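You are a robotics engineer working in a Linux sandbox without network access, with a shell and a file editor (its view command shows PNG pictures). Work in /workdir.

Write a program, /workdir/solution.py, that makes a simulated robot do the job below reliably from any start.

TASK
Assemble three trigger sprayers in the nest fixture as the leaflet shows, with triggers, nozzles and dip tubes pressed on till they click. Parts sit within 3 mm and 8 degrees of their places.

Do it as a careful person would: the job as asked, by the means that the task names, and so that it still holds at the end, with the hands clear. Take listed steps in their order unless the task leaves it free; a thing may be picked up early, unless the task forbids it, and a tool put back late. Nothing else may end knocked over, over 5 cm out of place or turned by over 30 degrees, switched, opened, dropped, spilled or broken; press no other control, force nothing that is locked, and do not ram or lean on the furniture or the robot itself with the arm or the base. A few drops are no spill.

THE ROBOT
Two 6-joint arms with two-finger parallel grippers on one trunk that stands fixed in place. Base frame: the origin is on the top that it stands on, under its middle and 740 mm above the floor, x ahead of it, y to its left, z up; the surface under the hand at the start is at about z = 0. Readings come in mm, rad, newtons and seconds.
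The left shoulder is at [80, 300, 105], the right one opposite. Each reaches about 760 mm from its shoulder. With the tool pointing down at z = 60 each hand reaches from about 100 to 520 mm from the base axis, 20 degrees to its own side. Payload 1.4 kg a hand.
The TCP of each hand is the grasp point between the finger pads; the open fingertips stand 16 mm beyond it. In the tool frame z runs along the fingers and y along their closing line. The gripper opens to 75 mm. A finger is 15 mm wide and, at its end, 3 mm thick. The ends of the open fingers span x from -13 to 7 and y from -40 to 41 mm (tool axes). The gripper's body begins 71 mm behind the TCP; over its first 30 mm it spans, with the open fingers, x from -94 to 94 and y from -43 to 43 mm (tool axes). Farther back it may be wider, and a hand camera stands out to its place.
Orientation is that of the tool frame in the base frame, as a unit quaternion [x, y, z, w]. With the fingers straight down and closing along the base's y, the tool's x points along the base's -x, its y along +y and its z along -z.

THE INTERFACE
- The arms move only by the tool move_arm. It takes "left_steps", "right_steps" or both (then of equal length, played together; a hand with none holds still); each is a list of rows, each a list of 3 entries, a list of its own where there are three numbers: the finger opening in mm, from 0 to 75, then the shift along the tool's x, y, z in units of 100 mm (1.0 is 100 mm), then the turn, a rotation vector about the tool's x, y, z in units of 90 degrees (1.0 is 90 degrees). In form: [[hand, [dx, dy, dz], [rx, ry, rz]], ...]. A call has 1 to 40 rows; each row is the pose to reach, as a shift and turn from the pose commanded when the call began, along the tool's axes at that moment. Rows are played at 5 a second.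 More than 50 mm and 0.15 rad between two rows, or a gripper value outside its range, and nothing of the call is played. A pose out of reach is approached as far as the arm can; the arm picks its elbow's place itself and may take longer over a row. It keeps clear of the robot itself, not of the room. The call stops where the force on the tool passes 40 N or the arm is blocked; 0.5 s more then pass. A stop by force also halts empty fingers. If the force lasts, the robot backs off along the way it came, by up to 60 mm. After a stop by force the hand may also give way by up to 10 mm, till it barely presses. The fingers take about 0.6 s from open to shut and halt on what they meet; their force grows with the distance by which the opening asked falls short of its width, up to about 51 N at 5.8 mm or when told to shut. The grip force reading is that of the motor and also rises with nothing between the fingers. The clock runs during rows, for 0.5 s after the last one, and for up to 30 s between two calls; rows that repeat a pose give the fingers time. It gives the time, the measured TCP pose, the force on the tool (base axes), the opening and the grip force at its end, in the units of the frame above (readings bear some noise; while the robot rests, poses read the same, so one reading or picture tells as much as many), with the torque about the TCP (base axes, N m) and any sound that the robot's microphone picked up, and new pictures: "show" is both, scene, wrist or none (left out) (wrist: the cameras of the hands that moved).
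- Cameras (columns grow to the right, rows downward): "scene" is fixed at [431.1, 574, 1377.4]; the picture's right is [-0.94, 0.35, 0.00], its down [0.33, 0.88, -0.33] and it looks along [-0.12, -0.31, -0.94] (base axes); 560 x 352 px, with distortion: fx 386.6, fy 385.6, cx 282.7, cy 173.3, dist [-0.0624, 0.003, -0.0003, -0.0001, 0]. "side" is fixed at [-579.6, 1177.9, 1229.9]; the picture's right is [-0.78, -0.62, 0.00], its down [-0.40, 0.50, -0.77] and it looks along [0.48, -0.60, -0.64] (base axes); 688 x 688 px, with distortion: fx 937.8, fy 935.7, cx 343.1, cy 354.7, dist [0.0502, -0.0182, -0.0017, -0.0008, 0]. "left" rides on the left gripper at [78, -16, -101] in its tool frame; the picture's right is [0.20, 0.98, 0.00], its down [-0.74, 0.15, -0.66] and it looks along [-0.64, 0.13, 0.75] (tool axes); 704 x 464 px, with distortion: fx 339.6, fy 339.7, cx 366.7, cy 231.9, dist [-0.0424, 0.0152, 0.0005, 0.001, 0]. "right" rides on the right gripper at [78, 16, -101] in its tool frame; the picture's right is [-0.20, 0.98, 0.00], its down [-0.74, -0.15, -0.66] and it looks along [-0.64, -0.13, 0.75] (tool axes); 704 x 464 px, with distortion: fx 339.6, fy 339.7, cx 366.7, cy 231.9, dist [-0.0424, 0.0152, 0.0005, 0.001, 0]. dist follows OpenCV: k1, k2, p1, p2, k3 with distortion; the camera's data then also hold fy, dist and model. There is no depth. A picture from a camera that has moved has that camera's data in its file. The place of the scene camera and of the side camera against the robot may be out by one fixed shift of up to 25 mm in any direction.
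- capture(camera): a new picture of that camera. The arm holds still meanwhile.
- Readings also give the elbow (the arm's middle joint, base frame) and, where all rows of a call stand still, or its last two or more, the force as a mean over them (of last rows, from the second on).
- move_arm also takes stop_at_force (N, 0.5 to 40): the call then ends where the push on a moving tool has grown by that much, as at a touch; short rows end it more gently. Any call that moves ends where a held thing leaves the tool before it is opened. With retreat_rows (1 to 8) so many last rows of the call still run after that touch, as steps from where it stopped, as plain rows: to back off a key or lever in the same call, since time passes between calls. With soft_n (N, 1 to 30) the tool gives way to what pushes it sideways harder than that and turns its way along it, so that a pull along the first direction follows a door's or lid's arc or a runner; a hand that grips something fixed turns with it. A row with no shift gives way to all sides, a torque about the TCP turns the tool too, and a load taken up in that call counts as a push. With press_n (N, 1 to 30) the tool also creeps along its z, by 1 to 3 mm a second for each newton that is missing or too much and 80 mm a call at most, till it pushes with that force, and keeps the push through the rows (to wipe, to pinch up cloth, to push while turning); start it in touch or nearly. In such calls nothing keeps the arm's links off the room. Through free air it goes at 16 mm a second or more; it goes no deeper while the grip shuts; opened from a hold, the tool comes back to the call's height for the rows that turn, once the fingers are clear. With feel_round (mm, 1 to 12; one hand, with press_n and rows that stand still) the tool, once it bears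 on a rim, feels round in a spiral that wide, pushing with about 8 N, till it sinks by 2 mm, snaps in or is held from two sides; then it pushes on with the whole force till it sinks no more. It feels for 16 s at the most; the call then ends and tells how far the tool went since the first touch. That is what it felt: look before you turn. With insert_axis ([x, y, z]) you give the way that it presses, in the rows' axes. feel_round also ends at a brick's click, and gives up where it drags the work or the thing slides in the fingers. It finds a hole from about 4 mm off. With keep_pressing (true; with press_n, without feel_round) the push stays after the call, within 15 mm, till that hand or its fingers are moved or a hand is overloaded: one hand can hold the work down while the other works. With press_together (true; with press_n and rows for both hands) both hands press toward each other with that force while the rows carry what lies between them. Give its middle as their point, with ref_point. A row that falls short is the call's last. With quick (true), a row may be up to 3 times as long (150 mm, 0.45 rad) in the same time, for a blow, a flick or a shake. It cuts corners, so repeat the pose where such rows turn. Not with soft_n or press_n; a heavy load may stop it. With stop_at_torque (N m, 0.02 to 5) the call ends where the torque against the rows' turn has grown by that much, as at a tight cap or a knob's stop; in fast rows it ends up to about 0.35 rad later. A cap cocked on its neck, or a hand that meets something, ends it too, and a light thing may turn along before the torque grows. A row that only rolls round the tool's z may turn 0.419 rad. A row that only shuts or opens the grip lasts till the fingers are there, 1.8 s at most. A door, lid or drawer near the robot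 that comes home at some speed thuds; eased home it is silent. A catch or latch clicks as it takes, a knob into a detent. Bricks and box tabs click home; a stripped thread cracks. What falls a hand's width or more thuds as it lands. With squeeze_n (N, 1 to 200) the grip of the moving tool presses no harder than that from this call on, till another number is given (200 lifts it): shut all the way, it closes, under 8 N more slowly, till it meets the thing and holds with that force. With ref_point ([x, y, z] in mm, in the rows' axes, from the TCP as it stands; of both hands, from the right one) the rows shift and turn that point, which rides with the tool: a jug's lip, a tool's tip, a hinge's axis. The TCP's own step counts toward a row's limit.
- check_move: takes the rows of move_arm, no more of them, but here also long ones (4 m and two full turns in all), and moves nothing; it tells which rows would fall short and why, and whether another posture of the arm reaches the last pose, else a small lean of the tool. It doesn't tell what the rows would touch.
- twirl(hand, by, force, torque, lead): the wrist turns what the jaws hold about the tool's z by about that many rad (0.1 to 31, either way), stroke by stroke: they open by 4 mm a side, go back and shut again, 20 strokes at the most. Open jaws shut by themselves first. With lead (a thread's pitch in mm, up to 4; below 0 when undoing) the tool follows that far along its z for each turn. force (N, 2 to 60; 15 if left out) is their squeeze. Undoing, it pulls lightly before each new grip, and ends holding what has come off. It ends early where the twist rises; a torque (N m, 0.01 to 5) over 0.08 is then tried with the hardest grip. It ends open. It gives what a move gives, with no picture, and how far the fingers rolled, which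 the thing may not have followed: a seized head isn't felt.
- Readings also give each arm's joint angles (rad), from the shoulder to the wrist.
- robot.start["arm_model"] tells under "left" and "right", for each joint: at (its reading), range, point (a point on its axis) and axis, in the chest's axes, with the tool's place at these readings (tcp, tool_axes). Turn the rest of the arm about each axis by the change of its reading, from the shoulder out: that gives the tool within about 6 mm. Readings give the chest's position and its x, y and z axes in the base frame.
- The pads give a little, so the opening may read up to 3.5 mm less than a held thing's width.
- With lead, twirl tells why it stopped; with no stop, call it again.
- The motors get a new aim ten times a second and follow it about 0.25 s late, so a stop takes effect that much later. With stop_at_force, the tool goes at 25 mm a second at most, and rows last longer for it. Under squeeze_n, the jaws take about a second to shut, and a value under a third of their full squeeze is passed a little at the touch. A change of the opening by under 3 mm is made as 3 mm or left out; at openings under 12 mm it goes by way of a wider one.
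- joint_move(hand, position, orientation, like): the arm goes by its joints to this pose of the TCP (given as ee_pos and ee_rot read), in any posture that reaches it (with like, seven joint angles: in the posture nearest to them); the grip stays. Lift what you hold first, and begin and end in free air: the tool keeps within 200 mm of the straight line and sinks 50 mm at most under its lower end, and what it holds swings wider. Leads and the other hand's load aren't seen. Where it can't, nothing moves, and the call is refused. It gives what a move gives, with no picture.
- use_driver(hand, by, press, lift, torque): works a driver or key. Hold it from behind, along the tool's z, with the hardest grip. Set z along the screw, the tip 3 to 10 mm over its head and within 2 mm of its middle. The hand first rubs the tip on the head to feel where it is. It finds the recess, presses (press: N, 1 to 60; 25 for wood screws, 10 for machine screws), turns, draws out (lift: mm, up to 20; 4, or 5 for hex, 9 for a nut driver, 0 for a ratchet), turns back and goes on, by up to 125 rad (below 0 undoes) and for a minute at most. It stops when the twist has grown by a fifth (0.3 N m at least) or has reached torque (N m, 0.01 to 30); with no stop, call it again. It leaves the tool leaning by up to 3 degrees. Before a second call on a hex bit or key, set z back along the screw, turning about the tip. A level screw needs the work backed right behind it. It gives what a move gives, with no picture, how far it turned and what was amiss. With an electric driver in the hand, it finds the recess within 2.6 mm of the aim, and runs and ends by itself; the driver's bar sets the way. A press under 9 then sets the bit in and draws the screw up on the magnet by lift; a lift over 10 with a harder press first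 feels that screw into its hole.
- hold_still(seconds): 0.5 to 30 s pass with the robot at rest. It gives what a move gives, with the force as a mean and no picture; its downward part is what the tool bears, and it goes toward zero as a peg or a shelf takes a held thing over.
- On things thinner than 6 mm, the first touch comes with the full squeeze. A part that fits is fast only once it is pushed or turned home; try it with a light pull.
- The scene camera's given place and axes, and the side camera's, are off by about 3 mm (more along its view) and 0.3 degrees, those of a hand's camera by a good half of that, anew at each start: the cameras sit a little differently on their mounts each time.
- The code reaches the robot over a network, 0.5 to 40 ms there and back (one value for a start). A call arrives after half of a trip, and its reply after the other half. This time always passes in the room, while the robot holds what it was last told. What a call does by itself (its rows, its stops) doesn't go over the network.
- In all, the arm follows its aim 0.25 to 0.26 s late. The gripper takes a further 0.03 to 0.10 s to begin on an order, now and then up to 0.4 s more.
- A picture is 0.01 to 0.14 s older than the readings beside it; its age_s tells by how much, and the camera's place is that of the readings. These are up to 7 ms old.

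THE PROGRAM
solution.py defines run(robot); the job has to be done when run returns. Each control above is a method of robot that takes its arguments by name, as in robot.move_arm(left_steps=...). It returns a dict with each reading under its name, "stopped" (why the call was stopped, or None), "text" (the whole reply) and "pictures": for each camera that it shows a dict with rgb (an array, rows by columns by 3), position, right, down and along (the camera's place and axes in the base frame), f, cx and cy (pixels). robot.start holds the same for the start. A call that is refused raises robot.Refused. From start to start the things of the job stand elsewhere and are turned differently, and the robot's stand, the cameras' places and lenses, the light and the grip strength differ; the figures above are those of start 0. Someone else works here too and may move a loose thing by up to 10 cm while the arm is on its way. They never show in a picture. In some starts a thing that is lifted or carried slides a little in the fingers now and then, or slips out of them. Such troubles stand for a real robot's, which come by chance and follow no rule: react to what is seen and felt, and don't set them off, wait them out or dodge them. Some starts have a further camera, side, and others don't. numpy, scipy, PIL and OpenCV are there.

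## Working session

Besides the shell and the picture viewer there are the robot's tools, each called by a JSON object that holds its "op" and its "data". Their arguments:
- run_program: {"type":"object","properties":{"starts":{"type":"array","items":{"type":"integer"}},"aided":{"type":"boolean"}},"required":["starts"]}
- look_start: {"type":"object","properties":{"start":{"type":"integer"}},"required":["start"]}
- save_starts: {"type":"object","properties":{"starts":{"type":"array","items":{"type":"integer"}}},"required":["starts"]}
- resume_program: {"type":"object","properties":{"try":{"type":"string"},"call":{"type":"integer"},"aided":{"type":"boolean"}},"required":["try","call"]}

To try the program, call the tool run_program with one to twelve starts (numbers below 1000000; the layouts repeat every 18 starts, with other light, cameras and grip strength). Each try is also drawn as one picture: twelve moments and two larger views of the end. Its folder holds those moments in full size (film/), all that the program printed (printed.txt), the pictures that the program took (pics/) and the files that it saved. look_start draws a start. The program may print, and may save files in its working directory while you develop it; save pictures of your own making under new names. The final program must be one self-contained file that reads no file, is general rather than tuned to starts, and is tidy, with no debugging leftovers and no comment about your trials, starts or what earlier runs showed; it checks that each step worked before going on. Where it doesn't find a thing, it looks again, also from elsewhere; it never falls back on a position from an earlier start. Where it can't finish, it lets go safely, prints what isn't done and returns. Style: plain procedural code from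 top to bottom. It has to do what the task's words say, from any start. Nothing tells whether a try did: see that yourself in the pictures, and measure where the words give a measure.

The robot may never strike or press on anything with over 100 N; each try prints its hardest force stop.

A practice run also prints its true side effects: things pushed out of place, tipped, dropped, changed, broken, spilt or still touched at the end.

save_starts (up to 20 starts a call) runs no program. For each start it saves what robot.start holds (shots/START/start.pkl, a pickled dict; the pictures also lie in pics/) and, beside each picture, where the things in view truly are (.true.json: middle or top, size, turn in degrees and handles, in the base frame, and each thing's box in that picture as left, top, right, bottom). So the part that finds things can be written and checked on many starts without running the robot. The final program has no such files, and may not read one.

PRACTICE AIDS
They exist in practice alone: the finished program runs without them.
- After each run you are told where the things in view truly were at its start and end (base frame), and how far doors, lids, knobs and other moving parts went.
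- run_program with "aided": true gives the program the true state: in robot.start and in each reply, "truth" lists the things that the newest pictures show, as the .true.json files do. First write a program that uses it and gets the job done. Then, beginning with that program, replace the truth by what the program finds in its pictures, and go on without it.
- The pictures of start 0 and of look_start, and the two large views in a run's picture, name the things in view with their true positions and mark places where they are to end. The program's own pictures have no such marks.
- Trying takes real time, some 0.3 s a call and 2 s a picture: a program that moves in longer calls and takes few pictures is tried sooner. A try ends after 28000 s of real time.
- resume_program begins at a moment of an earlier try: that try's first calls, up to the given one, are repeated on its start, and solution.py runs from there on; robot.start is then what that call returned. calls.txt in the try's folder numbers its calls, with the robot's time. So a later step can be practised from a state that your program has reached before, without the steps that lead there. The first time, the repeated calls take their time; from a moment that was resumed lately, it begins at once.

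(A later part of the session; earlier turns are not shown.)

```bash
cd /workdir && cat src/j_act.py src/k_run.py
```

```text
# ---------------------------------------------------------------- close looks

STEPS = np.kron(np.eye(6), [[1], [-1]])     # both ways along each axis, then about each
SLIDES = np.outer([3, -2.5, 6], STEPS[4])
OVER = shift(z=20) @ turn(X, np.pi)         # turns a piston end for end
TUMBLES = (shift(z=8) @ np.vstack([turn(Y, np.array([90, 180, 270]) * DEG),     # of a nozzle
                                   turn(X, np.array([90, 270]) * DEG)]) @ shift(z=-8))
POCKET_PLAY = np.array([1.4, 1.4, 0, 0, 0, 2 * DEG])


def stirred(pose, frame, steps):
    """The pose as moved by each step, which is given along and about the frame's axes."""
    return frame @ nudge(np.eye(4), steps) @ inv(frame) @ pose


def refine(job, views, thing, start, sigmas, steps=(), frame=None, by_colour=False):
    """The thing as fitted about a start, or about a step from it if that fits badly.

    The sigmas say how freely it may move along and about the axes of the frame.
    """
    rigid = [Record(**{**vars(view), "firm": view.firm * 1e4}) for view in views]
    load = views[0].arm.load
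    if load:
        load.pose = views[0].pose @ inv(views[0].arm.mount) @ load.held
    others = [t for t in [*job.furniture, *job.parts, load] if t and t is not thing]
    frame = shift(*start[:3, 3]) if frame is None else frame
    slack = gap(stirred(start, frame, np.diag(sigmas)), start)
    best = Record(share=-1)
    for step in [np.zeros(6), *steps]:
        trial = new_thing(thing.kind, stirred(start, frame, step))
        trial.firm, trial.by_colour = np.linalg.inv(slack.T @ slack), by_colour
        adjust(rigid, [trial], (7, 5, 3.5, 2.5, 2), others, steady=True)
        share, count = edge_share(views, trial, others)
        trial.share = share * count / (count + 3)
        if trial.share > best.share + 0.03 + 0.025 * length(step):
            best = trial
        if best.share > 0.55:
            break
    note("refine", thing.kind, best.share, count, gap(best.pose, start) / spread(1, DEG))
    job.debug.append((views[-1], best, others))
    return best


def true_up(job, view, place):
    """Correct the view and the arm's model by where the furniture next to a place shows."""
    arm = view.arm
    marks = [thing for thing in job.furniture if thing.kind in FURNITURE[1:]]
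    far = [length(apply(mark.pose, mark.shape.points) - place).min() for mark in marks]
    if min(far) < 70:
        mark = marks[np.argmin(far)]
        fitted = refine(job, [view], mark, mark.pose, spread(1.2, 0.004), 2.5 * STEPS[:6])
        if fitted.share > 0.4:
            error = mark.pose @ inv(fitted.pose)
            arm.base, view.pose = error @ arm.base, error @ view.pose


def forget(job, part, views=()):
    """Strike a part off, to be looked for round where it seemed to be and where it surely was."""
    job.parts = [other for other in job.parts if other is not part]
    place = middle_of(part) * [1, 1, 0]
    if part.belief > SURE:
        job.last_seen[part.kind] = place
    else:
        job.mistakes.append(place)
    job.clues.append((part.kind, [place, job.last_seen[part.kind]], 130, views))
    note("FORGET", part.kind, place, part.belief)


def wrong_way_round(view, piston):
    """Whether the piston's near end lacks the dark dot that it should have, or the reverse."""
    end_on = unit((inv(piston.pose) @ view.pose)[:3, 3] - piston.shape.middle)[Z]
    middles = np.mgrid[-3:3.1:0.5, -3:3.1:0.5, 0:1].reshape(3, -1, 1).transpose(1, 2, 0)
    grey = view.rgb.astype(np.float32).mean(2)
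    dot, rim = (cv2.remap(grey, pixels(view, apply(piston.pose, middles + ring(
        0, 0, 20 * (end_on > 0), radius, count=12))).astype(np.float32), None, cv2.INTER_LINEAR)
                for radius in (0.8, 3.1))
    darkest = (dot.mean(1) / (np.percentile(rim, 10, axis=1) + 1)).min()
    note("dot", end_on, darkest)
    return darkest > 0.85 if end_on > 0.4 else darkest < 0.75 and end_on < -0.3


def confirm(job, views, part):
    """Bring a loose part's pose up to date, or forget it if it is no longer there."""
    loose = (1.5, 1.5, 0.1, 0.004, 0.004, 0.1) if part.level else (2, 2, 3, 0.08, 0.08, 0.1)
    steps = 2.5 * STEPS[:4] if part.level else 3.5 * STEPS[5::-1]
    others = job.furniture + [other for other in job.parts if other is not part]
    fitted = refine(job, views, part, part.pose, loose, steps,
                    by_colour=part.kind in VIOLET or job.floor[cells_of(part.pose[:3, 3])] == 0)
    fitted.belief = belief(views, fitted, others)
    note("belief", fitted.belief)
    for pose in fitted.pose @ TUMBLES if part.kind == "nozzle" and fitted.belief < 0.7 else ():
        rival = refine(job, views, part, pose, np.add(loose, 0.3 * STEPS[4]), by_colour=True)
        rival.belief = belief(views, rival, others) - 0.05
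        if rival.belief > fitted.belief:
            note("FLIPPED", rival.belief)
            fitted = rival
    if fitted.belief < (0.2 if part.kind == "piston" else 0.33):
        forget(job, part, views)
        return False
    part.pose = fitted.pose
    if part.kind == "piston" and wrong_way_round(views[-1], part):
        note("FLIPPED")
        part.pose = part.pose @ OVER
    return True


def check_load(job, view, fresh=False):
    """See how the part sits in the fingers.

    One picture tells no depth: a part that was just taken is fitted across the line of
    sight, and later on by how it would slide and tilt under its weight.
    """
    load, tool = view.arm.load, view.pose @ inv(view.arm.mount)
    pads = tool @ shift(z=TIP - 3)
    way = np.cross((pads - view.pose)[:3, 3], tool[:3, Y]) if fresh else np.array([0, 0, -1])
    frame = pads @ turn(Y, np.arctan2(way @ tool[:3, X], way @ tool[:3, Z]))
    fitted = refine(job, [view], load, tool @ load.taken, (0.15, 0.3, 1.0, 0.015, 0.02, 0.015),
                    2 * STEPS[4:6] if fresh else SLIDES, frame)
    far = fitted.share < 0.35 and load.kind == "body"   # it alone can slide far and stay held
    if far:
        fitted = refine(job, [view], load, shift(z=-11) @ tool @ load.taken,
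                        (2, 0.3, 2, 0.015, 0.03, 0.015), 1.5 * SLIDES, frame)
    note("held", load.kind, fitted.share, gap(inv(tool) @ fitted.pose, load.taken) / spread(1, DEG))
    if fitted.share > 0.35:
        load.held = inv(tool) @ fitted.pose
        load.taken = load.held if fresh or far else load.taken


def check_body(job, view, nest):
    """Bring a body's place in its pocket up to date, with what sits on it. It gives the fit."""
    body, home = seated(job, "body", nest), seat_pose(job, "body", nest)
    fitted = refine(job, [view], body, home, (0.8, 0.8, 0.1, 0.002, 0.002, 0.015), 2 * STEPS[:4])
    if fitted.share > 0.3:
        body.pose = nudge(home, np.clip(gap(fitted.pose, home), -POCKET_PLAY, POCKET_PLAY))
        for part in job.parts:
            if part.nest == nest and part is not body:
                part.pose = seat_pose(job, part.kind, nest)
    return fitted


def viewpoint(job, arm, tool, rise):
    """Joint angles near a hand pose but higher up, from which the camera looks down on it."""
    place = apply(tool, [(0, 0, TIP - 3)])[0]
    outward = unit((place - [60, 300 * arm.side, 0]) * [1, 1, 0])
    steps = np.array([(pull, less, lean) for pull in (-25, 0, 25, 50, 90)
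                      for less in (-25, 0, 15, 30, 50) for lean in (-35, -20, -10, 0, 10, 20, 35)])
    pull, less, lean = steps.T[..., None]
    poses = nudge(tool, np.hstack([(rise - less) * unit([0, 0, 1] - tool[:3, Z]) - pull * outward,
                                   lean * DEG * np.cross(outward, [0, 0, 1])]))
    q, cameras = reach(arm, poses), poses @ arm.mount
    spots = project(arm.sample, apply(inv(cameras), [place])[:, 0]) / arm.sample.size
    slack = leeway(arm, q)
    room = headroom(obstacles(job), arm, q, 75)[:, 2]
    return q[np.argmin(np.abs(steps) @ [0.4, 1, 1] + 30 * np.maximum(8 - room, 0)
                       + 2000 * length(spots - spots.clip(0.13, (0.87, 0.68)))
                       + 300 * np.maximum(0.75 - unit(cameras[:, :3, 3] - place)[:, Z], 0)
                       + 1e5 * np.maximum(0.04 - slack, 0))]


# ---------------------------------------------------------------- handling

FLEX = 0.16                     # mm by which each newton lifts the hand, unseen by the readings
PROBES = [(0, 0), (0.6, 0), (1.6, 0), (-1.2, 0), (0, 1.3), (0, -1.3)]


def holding(job, arm):
    """Whether the load is still between the fingers. If it has gone, it is to be looked for."""
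    if arm.load and job.reply["stopped"]:
        set_fingers(job, arm, 0, 4)
    if arm.load and arm.width < arm.load.width - 5.5:
        arm.load.pose = hand_now(arm) @ arm.load.held
        forget(job, arm.load)
        arm.load = None
    return bool(arm.load)


def let_go(job, arm):
    """Open the fingers and leave the load where it is."""
    part, arm.load = arm.load, None
    part.pose = hand_now(arm) @ part.held
    job.parts.append(part)
    set_fingers(job, arm, part.width + PLAY)


def back_off(job, arm, far):
    now = hand_now(arm)
    for share in (1, 0.7, 0.4):
        goal = moved(now, share * far * way_out(now))
        if leeway(arm, reach(arm, goal)) > -0.05:
            return glide(job, arm, goal, 10, 0)
    return False


def shut(job, arm, tool, width):
    """Shut the fingers gently, holding a pose. False unless they meet something of that width."""
    aim = read_joints(arm, stretch(arm, tool), arm.way)
    for arm.opening, rows in ((width + 6.5, 1), (width + 3.2, 1), (0, 3)):
        play(job, arm, [aim] * rows)
    return -4.5 < arm.width - width < 2.5


def grasp(job, arm, part):
    """From just above its grip, close in on the part by sight and shut the fingers on it."""
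    tilt = 0.004 if part.level else 0.03
    fitted = refine(job, [look(job, arm)], part, part.pose, (0.5, 0.5, 0.5, tilt, tilt, 0.04),
                    2 * STEPS[:4])
    tool, meant = fitted.pose @ part.grip, inv(part.grip)
    if fitted.share > 0.35 and glide(job, arm, tool, CREEP) and shut(job, arm, tool, part.width):
        off = 0.5 * gap(inv(hand_now(arm)) @ fitted.pose, meant)
        note("grip", part.kind, off / spread(1, DEG), arm.width, part.width, arm.force)
        part.held = part.taken = nudge(meant, off * [1, 0, 1, 0, 1, 0])
        part.belief = 1.0
        arm.load, job.parts = part, [other for other in job.parts if other is not part]
        check_load(job, look(job, arm), True)
    else:
        note("no grip", fitted.share, arm.width, part.width)
        set_fingers(job, arm, max(arm.opening, part.width + PLAY))


def widest_opening(job, arm, part, tool):
    """How far there is room to open the fingers round the part."""
    openings = np.minimum(part.width + PLAY + np.array([-3, 0, 5, 10, 15]), 75)
    q = np.array([stretch(arm, tool)] * 4)
    room = headroom(obstacles(job, part), arm, q, openings[1:])[range(4), [1, 2, 2, 2]]
    elbows = elbow_room(arm, links(arm, q - arm.error[:6]), openings[1:])
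    return openings[np.cumprod((room > 0.6) & (elbows > 12)).sum()]


def inspect(job, plan):
    """Look at the part from near its grip. False if it has gone, or has to be planned anew."""
    arm, part = plan.arm, plan.part
    part.pose, part.grip, part.width = part.pose @ plan.alike, plan.grip, plan.width
    planned = part.pose @ part.grip
    set_error(arm, arm.error)
    views = []
    for swivel in (0,) if part.level else (-arm.side * np.sign(stretch(arm, planned)[5]), 0):
        travel(job, arm, viewpoint(job, arm, nudge(planned, swivel * STEPS[10]), 75), 75)
        views.append(look(job, arm))
        true_up(job, views[-1], part.pose[:3, 3])
    if not confirm(job, views, part):
        arm.failures.append((planned, 2))
        return False
    return length(gap(part.pose @ part.grip, planned) / spread(4, 0.1)) < 1


def pick(job, arm, part):
    """Take the part by its planned grip. It gives whether the hand then holds it."""
    tool = part.pose @ part.grip
    near = (travel(job, arm, stretch(arm, moved(tool, 28 * way_out(tool))),
                   widest_opening(job, arm, part, tool))
            and arrive(job, arm, moved(tool, 6 * way_out(tool)), 3))
    if near:
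        grasp(job, arm, part)
    if not arm.load:
        arm.failures.append((tool, 5 if near else 25))
        note("FAILED PICK", near)
        part.belief -= 0.1
        if part.belief < 0.25:
            forget(job, part)
    back_off(job, arm, 28)
    return holding(job, arm)


def sweep(job, arm, part, stroke):
    """Push the part along with the fingertips, and have it looked for where that leaves it."""
    tool = part.pose @ part.grip
    if travel(job, arm, stretch(arm, shift(z=28) @ tool), NARROW) and arrive(job, arm, tool, 3):
        feed(job, arm, moved(tool, stroke), unit(stroke), length(stroke), 0)
        part.pose = hand_now(arm) @ inv(part.grip)
    arm.failures.append((tool, 25))
    back_off(job, arm, 28)
    forget(job, part)


def set_down(job, arm, put):
    """Put the load down on the table. If the hand doesn't get there, it keeps the load."""
    part = arm.load
    if travel(job, arm, stretch(arm, shift(z=25) @ put.tool)) and holding(job, arm):
        check_load(job, look(job, arm))
        lowest = apply(put.tool @ part.held, part.shape.corners)[:, Z].min()
        feed(job, arm, shift(z=max(0.5 - lowest, -0.5)) @ put.tool, np.array([0, 0, -1]), 7, 0)
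        if holding(job, arm):
            let_go(job, arm)
            middles = apply(np.array([part.pose, put.part]), [part.shape.middle])[:, 0]
            part.pose, part.level = moved(put.part, (middles[0] - middles[1]) * [1, 1, 0]), True
        back_off(job, arm, 28)
    arm.failures.append((put.tool, 25 if arm.load else 2))


def put_aside(job, arm):
    """Set the load down wherever that is easiest, if need be tilted as it is."""
    part, puts, maps = arm.load, PUTS[arm.load.kind], obstacles(job)
    as_it_is = hand_now(arm) @ part.held
    corners = apply(as_it_is, part.shape.corners)
    as_it_is = shift(*-corners.mean(0)[:2], -corners[:, Z].min()) @ as_it_is
    places = free_places(job, maps, part.kind) @ np.array([*puts.poses, as_it_is])[:, None]
    tools, ends = shift(z=1) @ places @ part.grip, [*puts.ends, -1]
    costs = hand_costs(maps, arm, tools.reshape(-1, 4, 4), [part.width + PLAY],
                       [np.array([0, 0, 30])]).reshape(tools.shape[:2])
    costs[1:] += 12
    costs[-1] += 20
    for k in np.argsort(costs, None)[:3]:
        i, j = np.unravel_index(k, costs.shape)
        if holding(job, arm) and costs[i, j] < np.inf:
            set_down(job, arm, Record(part=places[ends[i], j], tool=tools[i, j]))
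    if holding(job, arm):
        now = hand_now(arm)
        feed(job, arm, shift(z=TIP - now[Z, 3]) @ now, np.array([0, 0, -1]), now[Z, 3] - TIP, 0)
        let_go(job, arm)
        back_off(job, arm, 40)
        forget(job, part)


def shortfall(arm, goal, way):
    """How far the hand truly stands short of a pose."""
    return (gap(goal, hand_now(arm))[:3] - [0, 0, FLEX * max(arm.force[Z], 0)]) @ way


def feed(job, arm, goal, way, start, end):
    """Step toward a hand pose, from and to so far short of it, till something resists."""
    for short in np.linspace(start, end, int(abs(start - end) / 3.5) + 2):
        if not glide(job, arm, moved(goal, -short * way), CREEP) or arm.force @ way < -7:
            break
        note("in", short, gap(hand_now(arm), goal)[:3], arm.force)


def lean_on(job, arm, way, force):
    """Push harder by so many newtons, bending each soft joint by what that force needs."""
    q = true_joints(arm)
    J = jacobian(arm, q, apply(tool_at(arm, q), [(0, 0, TIP - 3)])[0])
    ahead = J[:3].T @ way / STIFFNESS + np.linalg.solve(J, [0, 0, FLEX * way[Z], 0, 0, 0])
    return play(job, arm, joints_for(arm, arm.aim) + np.outer([1, 2, 3, 3, 3], force * ahead / 3))


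def press(job, arm, way):
    """Push harder and harder, then ease off to a light touch. It gives whether it clicked."""
    for _ in range(8):
        if job.clicks > 0 or arm.force @ way < -27 or not lean_on(job, arm, way, 5):
            break
        note("press", arm.force, job.clicks)
    clicked = job.clicks > 0
    for _ in range(3):
        if arm.force @ way < -6 and not job.reply["stopped"]:
            lean_on(job, arm, way, max(arm.force @ way + 4, -10))
            note("ease", arm.force, job.clicks)
    return clicked


def drive_home(job, arm, goal, way):
    """Press the load on. If the fingers meet the work before it clicks, take it farther back."""
    part = arm.load
    stays = press(job, arm, way) or part.kind != "tube"
    if stays and job.clicks < 1 and holding(job, arm):
        note("REGRIP", shortfall(arm, goal, way))
        before = moved(goal, -shortfall(arm, goal, way) * way)
        goal = moved(before, -2.5 * way - [0, 0, 1.2 * length(way[:2])])
        part.held = part.taken = inv(goal) @ before @ part.held
        set_fingers(job, arm, part.width + PLAY)
        glide(job, arm, goal, CREEP)
        if shut(job, arm, goal, part.width):
            press(job, arm, way)


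def choose_seat(job, arm, nests):
    """The nest that suits the load best and the turn to give it there; None if none does."""
    part = arm.load
    costs = seat_costs(job, obstacles(job), arm, part.kind, nests,
                       grip_table([(part.grip, part.width, 0)]))
    i, j, _ = np.unravel_index(costs.argmin(), costs.shape)
    if np.isinf(costs.min()):
        return None
    return Record(nest=nests[i], alike=SYMMETRY[part.kind][j])


def line_up(job, arm, choice, way):
    """Bring the load before its seat by sight. It gives the hand's pose for seating it, or None."""
    part, seat = arm.load, SEATS[arm.load.kind]
    goal = seat_pose(job, part.kind, choice.nest) @ choice.alike @ inv(part.held)
    moving = travel(job, arm, stretch(arm, moved(goal, -seat.clear * way)))
    for short in (seat.entry + 6, None):
        if not holding(job, arm):
            return None
        if not moving:
            arm.failures.append((goal, 25))
            return None
        view = look(job, arm)
        check_load(job, view)
        true_up(job, view, goal[:3, 3] * [1, 1, 0.5])
        if part.kind != "body":
            check_body(job, view, choice.nest)
        if length(gap(inv(part.held), part.grip) / spread(3.5, 8 * DEG)) > 1:
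            part.grip, part.taken = inv(part.held), part.held
            note("SLID")
            if not choose_seat(job, arm, [choice.nest]):
                return None
        goal = seat_pose(job, part.kind, choice.nest) @ choice.alike @ inv(part.held)
        moving = short and arrive(job, arm, moved(goal, -short * way), 6)
    return goal


def insert(job, arm, nests):
    """Seat the load and let go of it. If it won't go in, it stays in the hand."""
    part, seat = arm.load, SEATS[arm.load.kind]
    way, choice = job.fixture.pose[:3, :3] @ seat.way, choose_seat(job, arm, nests)
    set_error(arm, arm.error)
    job.clicks = 0
    for probe in PROBES if choice else ():
        goal = line_up(job, arm, choice, way)
        if goal is None:
            return
        across = unit(np.cross(way, goal[:3, :3] @ arm.mount[:3, 3]))
        goal = moved(goal, probe @ np.array([np.cross(across, way), across]))
        feed(job, arm, goal, way, seat.entry + 2.5, seat.spare)
        if seat.guided < shortfall(arm, goal, way) < seat.guided + 2:
            note("WEDGED", shortfall(arm, goal, way))
            lean_on(job, arm, way, 5)
        astray = length(np.cross(gap(hand_now(arm), goal)[:3], way)) > 4.5
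        guided = shortfall(arm, goal, way) < seat.guided and not astray
        note("FED", part.kind, probe, shortfall(arm, goal, way), arm.force)
        if guided and seat.clicks:
            drive_home(job, arm, goal, way)
        if holding(job, arm) and (job.clicks > 0 if seat.clicks else guided):
            let_go(job, arm)
            part.nest, part.level = choice.nest, False
            part.pose = seat_pose(job, part.kind, choice.nest)
        if not arm.load:
            glide(job, arm, moved(hand_now(arm), -5 * way), 6, 0)
            back_off(job, arm, 22)
            return
        note("RETRY")
        glide(job, arm, moved(goal, -(seat.clear + 5 * guided) * way), 8)
        if guided:
            break
    arm.failures += [(goal, 5)] if choice else []


def check_seated(job, arm, part):
    """Look at a part that was just let go in its seat, and count it loose again if it isn't."""
    set_fingers(job, arm, 60)
    view, body = look(job, arm), seated(job, "body", part.nest)
    true_up(job, view, body.pose[:3, 3])
    snug = check_body(job, view, part.nest)
    free = refine(job, [view], body, body.pose, (1.5, 1.5, 1.5, 0.05, 0.05, 0.05), 4 * STEPS[:5])
    off = length(gap(free.pose, body.pose) / spread(3, 6 * DEG))
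    note("body", snug.share, free.share, off)
    if snug.share < 0.3 or (free.share > snug.share + 0.15 and off > 1):
        note("BODY OFF")
        if part is body:
            part.nest, part.pose = None, free.pose
    if part is not body:
        sigmas = [*(0.3 + 1.5 * np.abs(SEATS[part.kind].way)), 0.02, 0.02, 0.03]
        fitted = refine(job, [view], part, part.pose, sigmas)
        note("result", part.kind, fitted.share, gap(fitted.pose, part.pose) / spread(1, DEG))
        if job.clicks < 1 if SEATS[part.kind].clicks else fitted.share < 0.35:
            forget(job, part, [view])
        elif part.kind == "piston" and wrong_way_round(view, fitted):
            note("UPSIDE DOWN")
            part.nest, part.pose = None, part.pose @ OVER


# ---------------------------------------------------------------- the job

def open_nests(job, kind):
    """The nests that have all the earlier parts and lack this one."""
    stage = list(SEATS).index(kind)
    return [nest for nest in range(3) if sum(part.nest == nest for part in job.parts) == stage]


def on_fixture(job, part):
    x, y, _ = apply(inv(job.fixture.pose) @ part.pose, [part.shape.middle])[0]
    return abs(x) < 50 and abs(y) < 120


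def neighbours(job, things, far):
    """The loose parts that lie near the things and weren't moved away before, nearest first."""
    points = np.vstack([apply(thing.pose, thing.shape.points) for thing in things])
    loose = [part for part in job.parts if part.nest is None and not part.cleared]
    gaps = [length(points - middle_of(part)).min() for part in loose]
    return [loose[k] for k in np.argsort(gaps) if gaps[k] < far]


def clear_nests(job):
    """A plan for moving away a loose part that the bodies would cover or shut in, or None."""
    bodies = height_map([new_thing("body", seat_pose(job, "body", nest)) for nest in range(3)])
    later = Record(**{**vars(job), "floor": np.maximum(job.floor, bodies)})
    bodies = cv2.dilate(bodies, None, iterations=3)
    for part in neighbours(job, [job.fixture], 110):
        plan = plan_removal(job, part)
        covered = bodies[cells_of(apply(part.pose, part.shape.points))].any()
        if (np.inf if covered else plan_removal(later, part).cost) > plan.cost + 10:
            note("MAKE ROOM", part.kind, part.pose[:3, 3], covered)
            return plan
    return None


def next_move(job, loose, nests):
    """A plan for the easiest of the parts or, if none can be had, for making room round them."""
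    plan = min((plan_moves(job, part, nests) for part in loose),
               key=lambda plan: plan.cost - 100 * on_fixture(job, plan.part))
    if TRANSFER < plan.take < np.inf and not plan.part.cleared:
        removal = plan_removal(job, plan.part)
        if removal.take + TRANSFER * (not plan.put) + 2 < plan.take:
            note("MAKE ROOM own", plan.take, removal.take)
            return removal
    for part in neighbours(job, [*loose, job.fixture], 70):
        if np.isinf(plan.cost):
            plan = plan_removal(job, part)
            note("MAKE ROOM", part.kind, part.pose[:3, 3], plan.cost)
    for part in loose:
        if np.isinf(plan.cost):
            plan = plan_sweep(job, part)
            note("SWEEP", part.kind, plan.cost, plan.stroke)
    return plan


def carry_out(job, plan):
    arm, part = plan.arm, plan.part
    if not inspect(job, plan):
        return
    if plan.stroke is not None:
        sweep(job, arm, part, plan.stroke)
        return
    if not pick(job, arm, part):
        return
    if plan.put:
        set_down(job, arm, plan.put)
    elif plan.nests:
        insert(job, arm, plan.nests)
    if holding(job, arm):
        note("PUT ASIDE")
        put_aside(job, arm)
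        part.cleared = True
    elif part.nest is not None:
        check_seated(job, arm, part)


def assemble(job, kind):
    """Fit a part of this kind in each nest. Where none can be had, look anew and ever wider."""
    widths = [500, 250, 130]
    for _ in range(40):
        while job.clues:
            search(job, *job.clues.pop())
        note("checkpoint", job)
        nests = open_nests(job, kind)
        loose = [part for part in job.parts if part.kind == kind and part.nest is None]
        plan = Record(cost=np.inf)
        if nests and loose:
            plan = (kind == "body" and clear_nests(job)) or next_move(job, loose, nests)
            note("PLAN", plan.part.kind, plan.part.pose[:3, 3], plan.arm.name, plan.cost, bool(plan.put))
        if plan.cost < np.inf:
            carry_out(job, plan)
        elif nests and widths:
            job.clues.append((kind, [job.last_seen[kind]], widths.pop(), ()))
            for part in loose:
                forget(job, part)
        else:
            return


def run(robot):
    job = Record(robot=robot, reply=robot.start, clicks=0, debug=[],
                 furniture=[new_thing("stand", np.eye(4))], parts=[],
                 clues=[], mistakes=[], last_seen=dict.fromkeys(SEATS, MIDDLE),
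                 arms=[new_arm("left", 1, robot.start), new_arm("right", -1, robot.start)])
    job.floor = height_map(job.furniture)
    survey(job)
    job.fixture = next((thing for thing in job.furniture if thing.kind == "fixture"), None)
    for kind in SEATS if job.fixture else ():
        assemble(job, kind)
    for arm in job.arms:
        park(job, arm)
    for nest in range(3):
        lacking = [kind for kind in SEATS if not seated(job, kind, nest)]
        if lacking:
            print(f"Not done: the sprayer in nest {nest + 1} lacks its {', '.join(lacking)}.")
```

```bash
cd /workdir && cat src/i_plan.py
```

```text
# ---------------------------------------------------------------- planning

def grip_family(centre, width, angles, depth, toll=0.0, axes=np.eye(4)):
    """Grips that close along the axes' y and lean by the angles about it, either way round.

    The fingertips reach depth beyond the centre.
    """
    poses = shift(*centre) @ axes @ turn(Y, np.pi - np.array(angles) * DEG) @ shift(z=depth - TIP)
    return [(pose @ turn(Z, flip), width, toll) for pose in poses for flip in (0, np.pi)]


def grip_table(*families):
    poses, widths, tolls = map(np.array, zip(*sum(families, [])))
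    return Record(poses=poses, widths=widths, tolls=tolls)


ROUND = np.arange(-175, 180, 10)
ACROSS = ROUND[np.abs(np.sin(ROUND * DEG)) > 0.5]
ACROSS_DEPTH = (3.7 - 6 * np.abs(np.cos(ACROSS * DEG))) / np.abs(np.sin(ACROSS * DEG))
GRIPS = {
    "body": grip_table(
        grip_family((-4, 0, 27), 27, ROUND, 5), grip_family((3, 0, 28), 27, ROUND, 4, 1),
        grip_family((-10.5, 0, 27), 63, ROUND, 4, 3, turn(Z, np.pi / 2)),
        grip_family((-33.5, 0, COLLAR), 30.8, ROUND, 4, 5),
        grip_family((POST, 0, 54), 9.9, range(-60, 61, 10), 3, 8),
        grip_family((POST, 0, 55), 9.9, range(-60, 61, 10), 2, 8, turn(Z, np.pi / 2))),
    "piston": grip_table(
        grip_family((0, 0, 17.5), 9.6, range(-30, 41, 10), 2.5),
        grip_family((0, 0, 17.5), 9.6, [50], 2.5, 3),
        grip_family((0, 0, 2.5), 9.6, range(150, 231, 20), 2.5, 3),
        grip_family((0, 0, 10), 9.6, ACROSS, ACROSS_DEPTH, 3),
        grip_family((0, 0, 10), 20, [0], 2.5, 6, turn(X, np.pi / 2))),
    "trigger": grip_table(
        grip_family((0, 0, 7), 16.7, ROUND - 2, 3),
        grip_family((0, 0, 8), 16.7, ROUND - 2, 2, 2),
        grip_family((0, 0, 6.1), 12.3, ROUND, 3, 3, turn(X, np.pi / 2)),
        grip_family((-16, 0, 10.2), 16.7, ROUND[::2], 3, 7),
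        grip_family((-30, 0, 16.5), 16.7, ROUND[::2], 1, 12)),
    "nozzle": grip_table(
        grip_family((0, 0, 8), 17, ROUND, 4.5), grip_family((0, 0, 8), 17, ROUND, 2.3, 1)),
    "tube": grip_table(
        grip_family((-15.8, 0, 0), 11.8, (38, 42), 0.3),
        grip_family((-14.1, 0, 0), 11.8, range(-30, 31, 10), 2, 3),
        grip_family((-42, 0, 0), 4, range(-30, 31, 15), 2, 12))}


def pinches(part):
    """Grips from above across any side of a part as it lies, which will do for moving it away."""
    heights = height_map([part])
    points = np.column_stack([np.argwhere(heights) + MAP_CORNER, heights[heights > 0]])
    foot = shift(*points.mean(0)[:2], apply(part.pose, part.shape.corners)[:, Z].min() + 1.2)
    grips = []
    for yaw, lean, slide in np.mgrid[0:360:15, -20:21:10, -2:3].reshape(3, -1).T:
        tips = (foot @ turn(Z, yaw * DEG) @ shift(slide * part.shape.radius / 5, 0, abs(lean) / 10)
                @ turn(Y, np.pi - lean * DEG))
        x, y, z = apply(inv(tips), points).T
        met, near = ((0.85 * z - 6 - more < x) & (x < 6 + more) & (z < more) for more in (-1, 2))
        if met.any() and 3 < np.ptp(y[met]) <= np.ptp(y[near]) < 75 - PLAY:
            low, high = y[met].min(), y[met].max()
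            skew = np.abs(x[met & (y < low + 1), None] - x[met & (y > high - 1)]).min()
            toll = 6 + abs(slide) + np.ptp(y[near]) - (high - low) + 15 * skew / (high - low)
            grip = inv(part.pose) @ tips @ shift(0, (low + high) / 2, -TIP)
            grips.append((grip, high - low, toll))
    return grip_table(grips)


def put_table(kind, *groups):
    """Ways to set a part down. Each group is a rest, then poses from which it tips into that."""
    sizes = [len(group) for group in groups]
    return Record(poses=resting(kind, *sum(groups, [])),
                  ends=np.repeat(np.cumsum([0, *sizes[:-1]]), sizes))


PUTS = {"body": put_table("body", [(0, 0), (0, 10), (0, -10)], [(-27.3, 0)],
                          [(2.2, 90)], [(2.2, -90)]),
        "piston": put_table("piston", [(0, 0), (8, 0), (-8, 0)], [(90, 0), (115, 0)]),
        "trigger": put_table("trigger", [(-33.5, 0), (0, 0), (40, 0), (-33.5, 35), (-33.5, -35)],
                             [(90, 0), (80, 0)], [(0, 90)], [(0, -90)], [(15.5, 180)]),
        "nozzle": put_table("nozzle", [(0, 0), (20, 0), (-20, 0)], [(90, 0), (110, 0)]),
        "tube": put_table("tube", [(-2.6, 0)])}
SYMMETRY = {kind: turn(Z, np.arange(0, 360, {"piston": 15, "nozzle": 90}.get(kind, 360)) * DEG)
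            for kind in GRIPS}

# In the leaflet's order: a part's pose on the body and the way in; how far short of that pose
# it is clear of everything, first meets its seat, is surely guided, and needs to be carried
# no further; and whether it must click.
SEATS = {kind: Record(pose=shift(*place), way=np.array(way), clear=clear, entry=entry,
                      guided=guided, spare=spare, clicks=clicks)
         for kind, place, way, clear, entry, guided, spare, clicks in (
             ("body", (0, 0, 0), (0, 0, -1), 40, 17, 4, 0.3, False),
             ("piston", (BORE, 0, 35), (0, 0, -1), 27.2, 14.2, 8, 2.5, False),
             ("trigger", (POST, 0, 47.7), (0, 0, -1), 35.6, 22.6, 6.5, 0.3, True),
             ("nozzle", (POST, 0, 60.3), (0, 0, -1), 23, 10, 5.5, 0.3, True),
             ("tube", (-34.3, 0, COLLAR + 0.9), (1, 0, 0), 20.6, 7.6, 4.5, 0, True))}
NARROW = 5                      # the opening at which the fingertips sweep a part along
PLAY = 10                       # how much wider than a part the fingers open
TRANSFER = 12.0                 # the cost of setting a part down and taking it anew


def seated(job, kind, nest):
    return next((part for part in job.parts if part.kind == kind and part.nest == nest), None)


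def seat_pose(job, kind, nest):
    if kind == "body":
        return job.fixture.pose @ shift(4.6, (nest - 1) * NEST_PITCH, PLATE)
    return seated(job, "body", nest).pose @ SEATS[kind].pose


def way_out(tools):
    """Up, as far as that is along the faces of the fingers."""
    closing = tools[..., :3, Y]
    return unit([0, 0, 1] - closing * closing[..., Z:])


def moved(T, by):
    return shift(*np.moveaxis(by, -1, 0)) @ T


def hand_costs(maps, arm, tools, openings, clearances):
    """How awkward each hand pose is; infinite where it can't be had or be left by a clearance."""
    q = reach(arm, tools)
    slack = np.min([leeway(arm, reach(arm, moved(tools, by / 6)))
                    for by in [np.zeros(3), *clearances]], 0)
    openings = [np.minimum(opening, np.full(len(tools), 75)) for opening in openings]
    costs = np.full(len(tools), np.inf)
    usable = np.flatnonzero((slack > 0.04) & (np.abs(tools[:, Z, Y]) < 0.7))
    for some in np.array_split(usable, len(usable) // 400 + 1) if len(usable) else ():
        room = np.min([headroom(maps, arm, q[some], opening[some]) for opening in openings], 0)
        elbows = elbow_room(arm, links(arm, q[some] - arm.error[:6]), openings[0][some])
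        lean = np.hypot(np.pi - q[some, 1:4].sum(1) - 12 * DEG, q[some, 4] - np.pi / 2)
        costs[some] = (np.where(room[:, 0] < 0.6, np.inf, (room[:, 1:] < 0.6) @ [4, 1.5, 0.5])
                       + 20 * np.maximum(0.2 - slack[some], 0) + (lean / (25 * DEG)) ** 2
                       + np.interp(elbows, (-3, 8, 16, 30), (30, 8, 2, 0))
                       + np.maximum(-arm.side * tools[some, Y, 3] - 110, 0) / 15
                       + (q[some, 5] / 2) ** 2)
        for tool, toll in arm.failures:
            costs[some] += toll * np.exp(-length(gap(tools[some], tool) / spread(15, 0.3)) ** 2)
    return costs


def pick_costs(maps, arm, grips, poses, exact=False):
    """The cost of each grip on a part at each of the poses."""
    tools = poses[:, None] @ grips.poses
    costs = np.full(tools.shape[:2], np.inf)
    down = tools[..., Z, Z] < -0.55
    widths = np.broadcast_to(grips.widths, down.shape)[down]
    costs[down] = hand_costs(maps, arm, tools[down], [widths + PLAY, widths][:1 + exact],
                             [30 * way_out(tools[down])])
    return costs + grips.tolls


def seat_costs(job, maps, arm, kind, nests, grips):
    """The cost of each grip for each turn in which a part may sit in each of the nests."""
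    poses = np.array([seat_pose(job, kind, nest) @ SYMMETRY[kind] for nest in nests])
    out = -job.fixture.pose[:3, :3] @ SEATS[kind].way
    tools = moved(poses, out * (SEATS[kind].spare or 2.5))[:, :, None] @ grips.poses
    widths = np.broadcast_to(grips.widths, tools.shape[:3]).ravel()
    costs = hand_costs(maps, arm, tools.reshape(-1, 4, 4), [widths + PLAY, widths],
                       [out * SEATS[kind].clear, np.array([0, 0, 25])])
    return costs.reshape(tools.shape[:3]) + np.where(grips.tolls < 3, 0, np.inf)


def open_room(job, maps):
    """A map of how far the bare table reaches round each place."""
    return cv2.distanceTransform((job.table & (maps[0] == 0)).astype(np.uint8), cv2.DIST_L2, 5)


def free_places(job, maps, kind):
    """Poses on the table with room round them for setting a part down, in 16 turns each."""
    points = table_grid(10).reshape(-1, 3)
    room = open_room(job, maps)[cells_of(points)] - SHAPES[kind].radius
    scores = np.minimum(room, 70) - 0.15 * length(points - [210, 0, 0]) - 500 * (room < 15)
    spots = []
    while not spots or len(spots) < 10 and scores.max() > -400:
        spots.append(points[scores.argmax()])
        scores[length(points - spots[-1]) < 90] = -999
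    turns = turn(Z, np.arange(16) * np.pi / 8)
    return (shift(*np.transpose(spots))[:, None] @ turns).reshape(-1, 4, 4)


def cheapest(job, part, grips, take, onward):
    """The plan that takes a part by the arm and grip with the least cost, now and later."""
    total = take + onward[:, None]
    side, k, g = np.unravel_index(total.argmin(), total.shape)
    return Record(part=part, cost=total.min(), take=take[side, k, g], choice=(side, g), nests=[],
                  arm=job.arms[side], alike=SYMMETRY[part.kind][k], grip=grips.poses[g],
                  width=grips.widths[g], put=None, stroke=None)


def plan_removal(job, part):
    """The cheapest way to take a part by any grip, so as to put it aside."""
    maps, plans = obstacles(job, part), []
    for grips, poses in ((GRIPS[part.kind], part.pose @ SYMMETRY[part.kind]),
                         (pinches(part), part.pose[None])):
        take = np.array([pick_costs(maps, arm, grips, poses, True) for arm in job.arms])
        plans.append(cheapest(job, part, grips, take, np.zeros((2, 1))))
    return min(plans, key=lambda plan: plan.cost)


def plan_sweep(job, part):
    """The best stroke of the fingertips for pushing a hemmed-in part out into the open."""
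    maps, middle = obstacles(job, part), middle_of(part)
    points = apply(part.pose, part.shape.points) - middle
    heading, yaw, lean, aside, high = np.mgrid[0:360:6, 90:271:90, -30:16:15, -5:6:5,
                                               0:2].reshape(5, -1)
    ways, sides = turn(Z, heading * DEG)[:, :3, :2].transpose(2, 0, 1)
    tips = middle + ways * ((points @ ways.T).min(0)[:, None] - 11) + sides * aside[:, None]
    tips[:, Z] += np.where(high, points[:, Z].max() - 6, points[:, Z].min() + 3.5)
    starts = moved(turn(Z, (heading + yaw) * DEG) @ turn(Y, np.pi + lean * DEG), tips)
    starts, strokes = starts @ shift(z=-TIP), np.arange(8, 150, 8)[:, None, None] * ways
    path = middle + points[::4] * [0.7, 0.7, 1] + strokes[:, :, None]
    free = np.mean(path[..., Z] < maps[0][cells_of(path)] - 2.0, 2) < 0.05
    room = open_room(job, maps)[cells_of(middle + strokes)]
    costs = []
    for arm in job.arms:
        along = np.full(free.shape, np.inf)
        along[free] = hand_costs(maps, arm, moved(starts, strokes)[free], [NARROW], [])
        costs.append(hand_costs(obstacles(job), arm, starts, [NARROW], [np.array([0, 0, 30])])
                     + np.maximum.accumulate(along) + 3 * high + np.abs(aside)
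                     + np.interp(room, (0, 10, 35), (70, 25, 0)))
    side, far, k = np.unravel_index(np.argmin(costs), np.shape(costs))
    return Record(part=part, cost=np.min(costs) if np.min(costs) < 70 else np.inf, put=None,
                  arm=job.arms[side], alike=np.eye(4), grip=inv(part.pose) @ starts[k], width=0,
                  stroke=strokes[far, k])


def plan_moves(job, part, nests):
    """The cheapest way to get a part to one of the nests, by way of the table if need be.

    It gives the arm and grip to take it with and, unless it then goes straight to its
    seat, how to set it down.
    """
    kind, grips, puts, maps = part.kind, GRIPS[part.kind], PUTS[part.kind], obstacles(job, part)
    take = np.array([pick_costs(maps, arm, grips, part.pose @ SYMMETRY[kind], True)
                     for arm in job.arms])
    if kind == "tube" and part.pose[Z, 3] > 15:
        take += 3 * TRANSFER * (grips.tolls < 3)    # the rack's post crowds the grips that seat it
    direct = np.array([seat_costs(job, maps, arm, kind, nests, grips).min((0, 1))
                       for arm in job.arms])
    onward, costs, fold = direct, [], min(len(SYMMETRY[kind]), 16)
    places = free_places(job, maps, kind) @ puts.poses[:, None]
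    for count, enough in ((1, 2 * TRANSFER), (len(places), 5 * TRANSFER)):
        if (take + onward[:, None]).min() < enough or np.isinf(take.min() + direct.min()):
            break
        costs += [[pick_costs(maps, arm, grips, poses) for arm in job.arms]
                  for poses in places[len(costs):count]]
        for _ in range(4):
            left = (costs + onward[:, None]).min((1, 3))
            upright = left[0].reshape(-1, fold, 16 // fold)
            upright[:] = upright.min(1, keepdims=True)
            left = left[puts.ends[:count]] + 3 * (puts.ends != np.arange(len(places)))[:count, None]
            put = costs + left[:, None, :, None] + TRANSFER
            onward = np.minimum(direct, put.min((0, 2)))
    plan = cheapest(job, part, grips, take, onward)
    plan.nests, (side, g) = nests, plan.choice
    if onward[side, g] < direct[side, g]:
        i, j = np.unravel_index(put[:, side, :, g].argmin(), put[:, side, :, g].shape)
        plan.put = Record(part=places[puts.ends[i], j], tool=places[i, j] @ plan.grip)
    return plan
```

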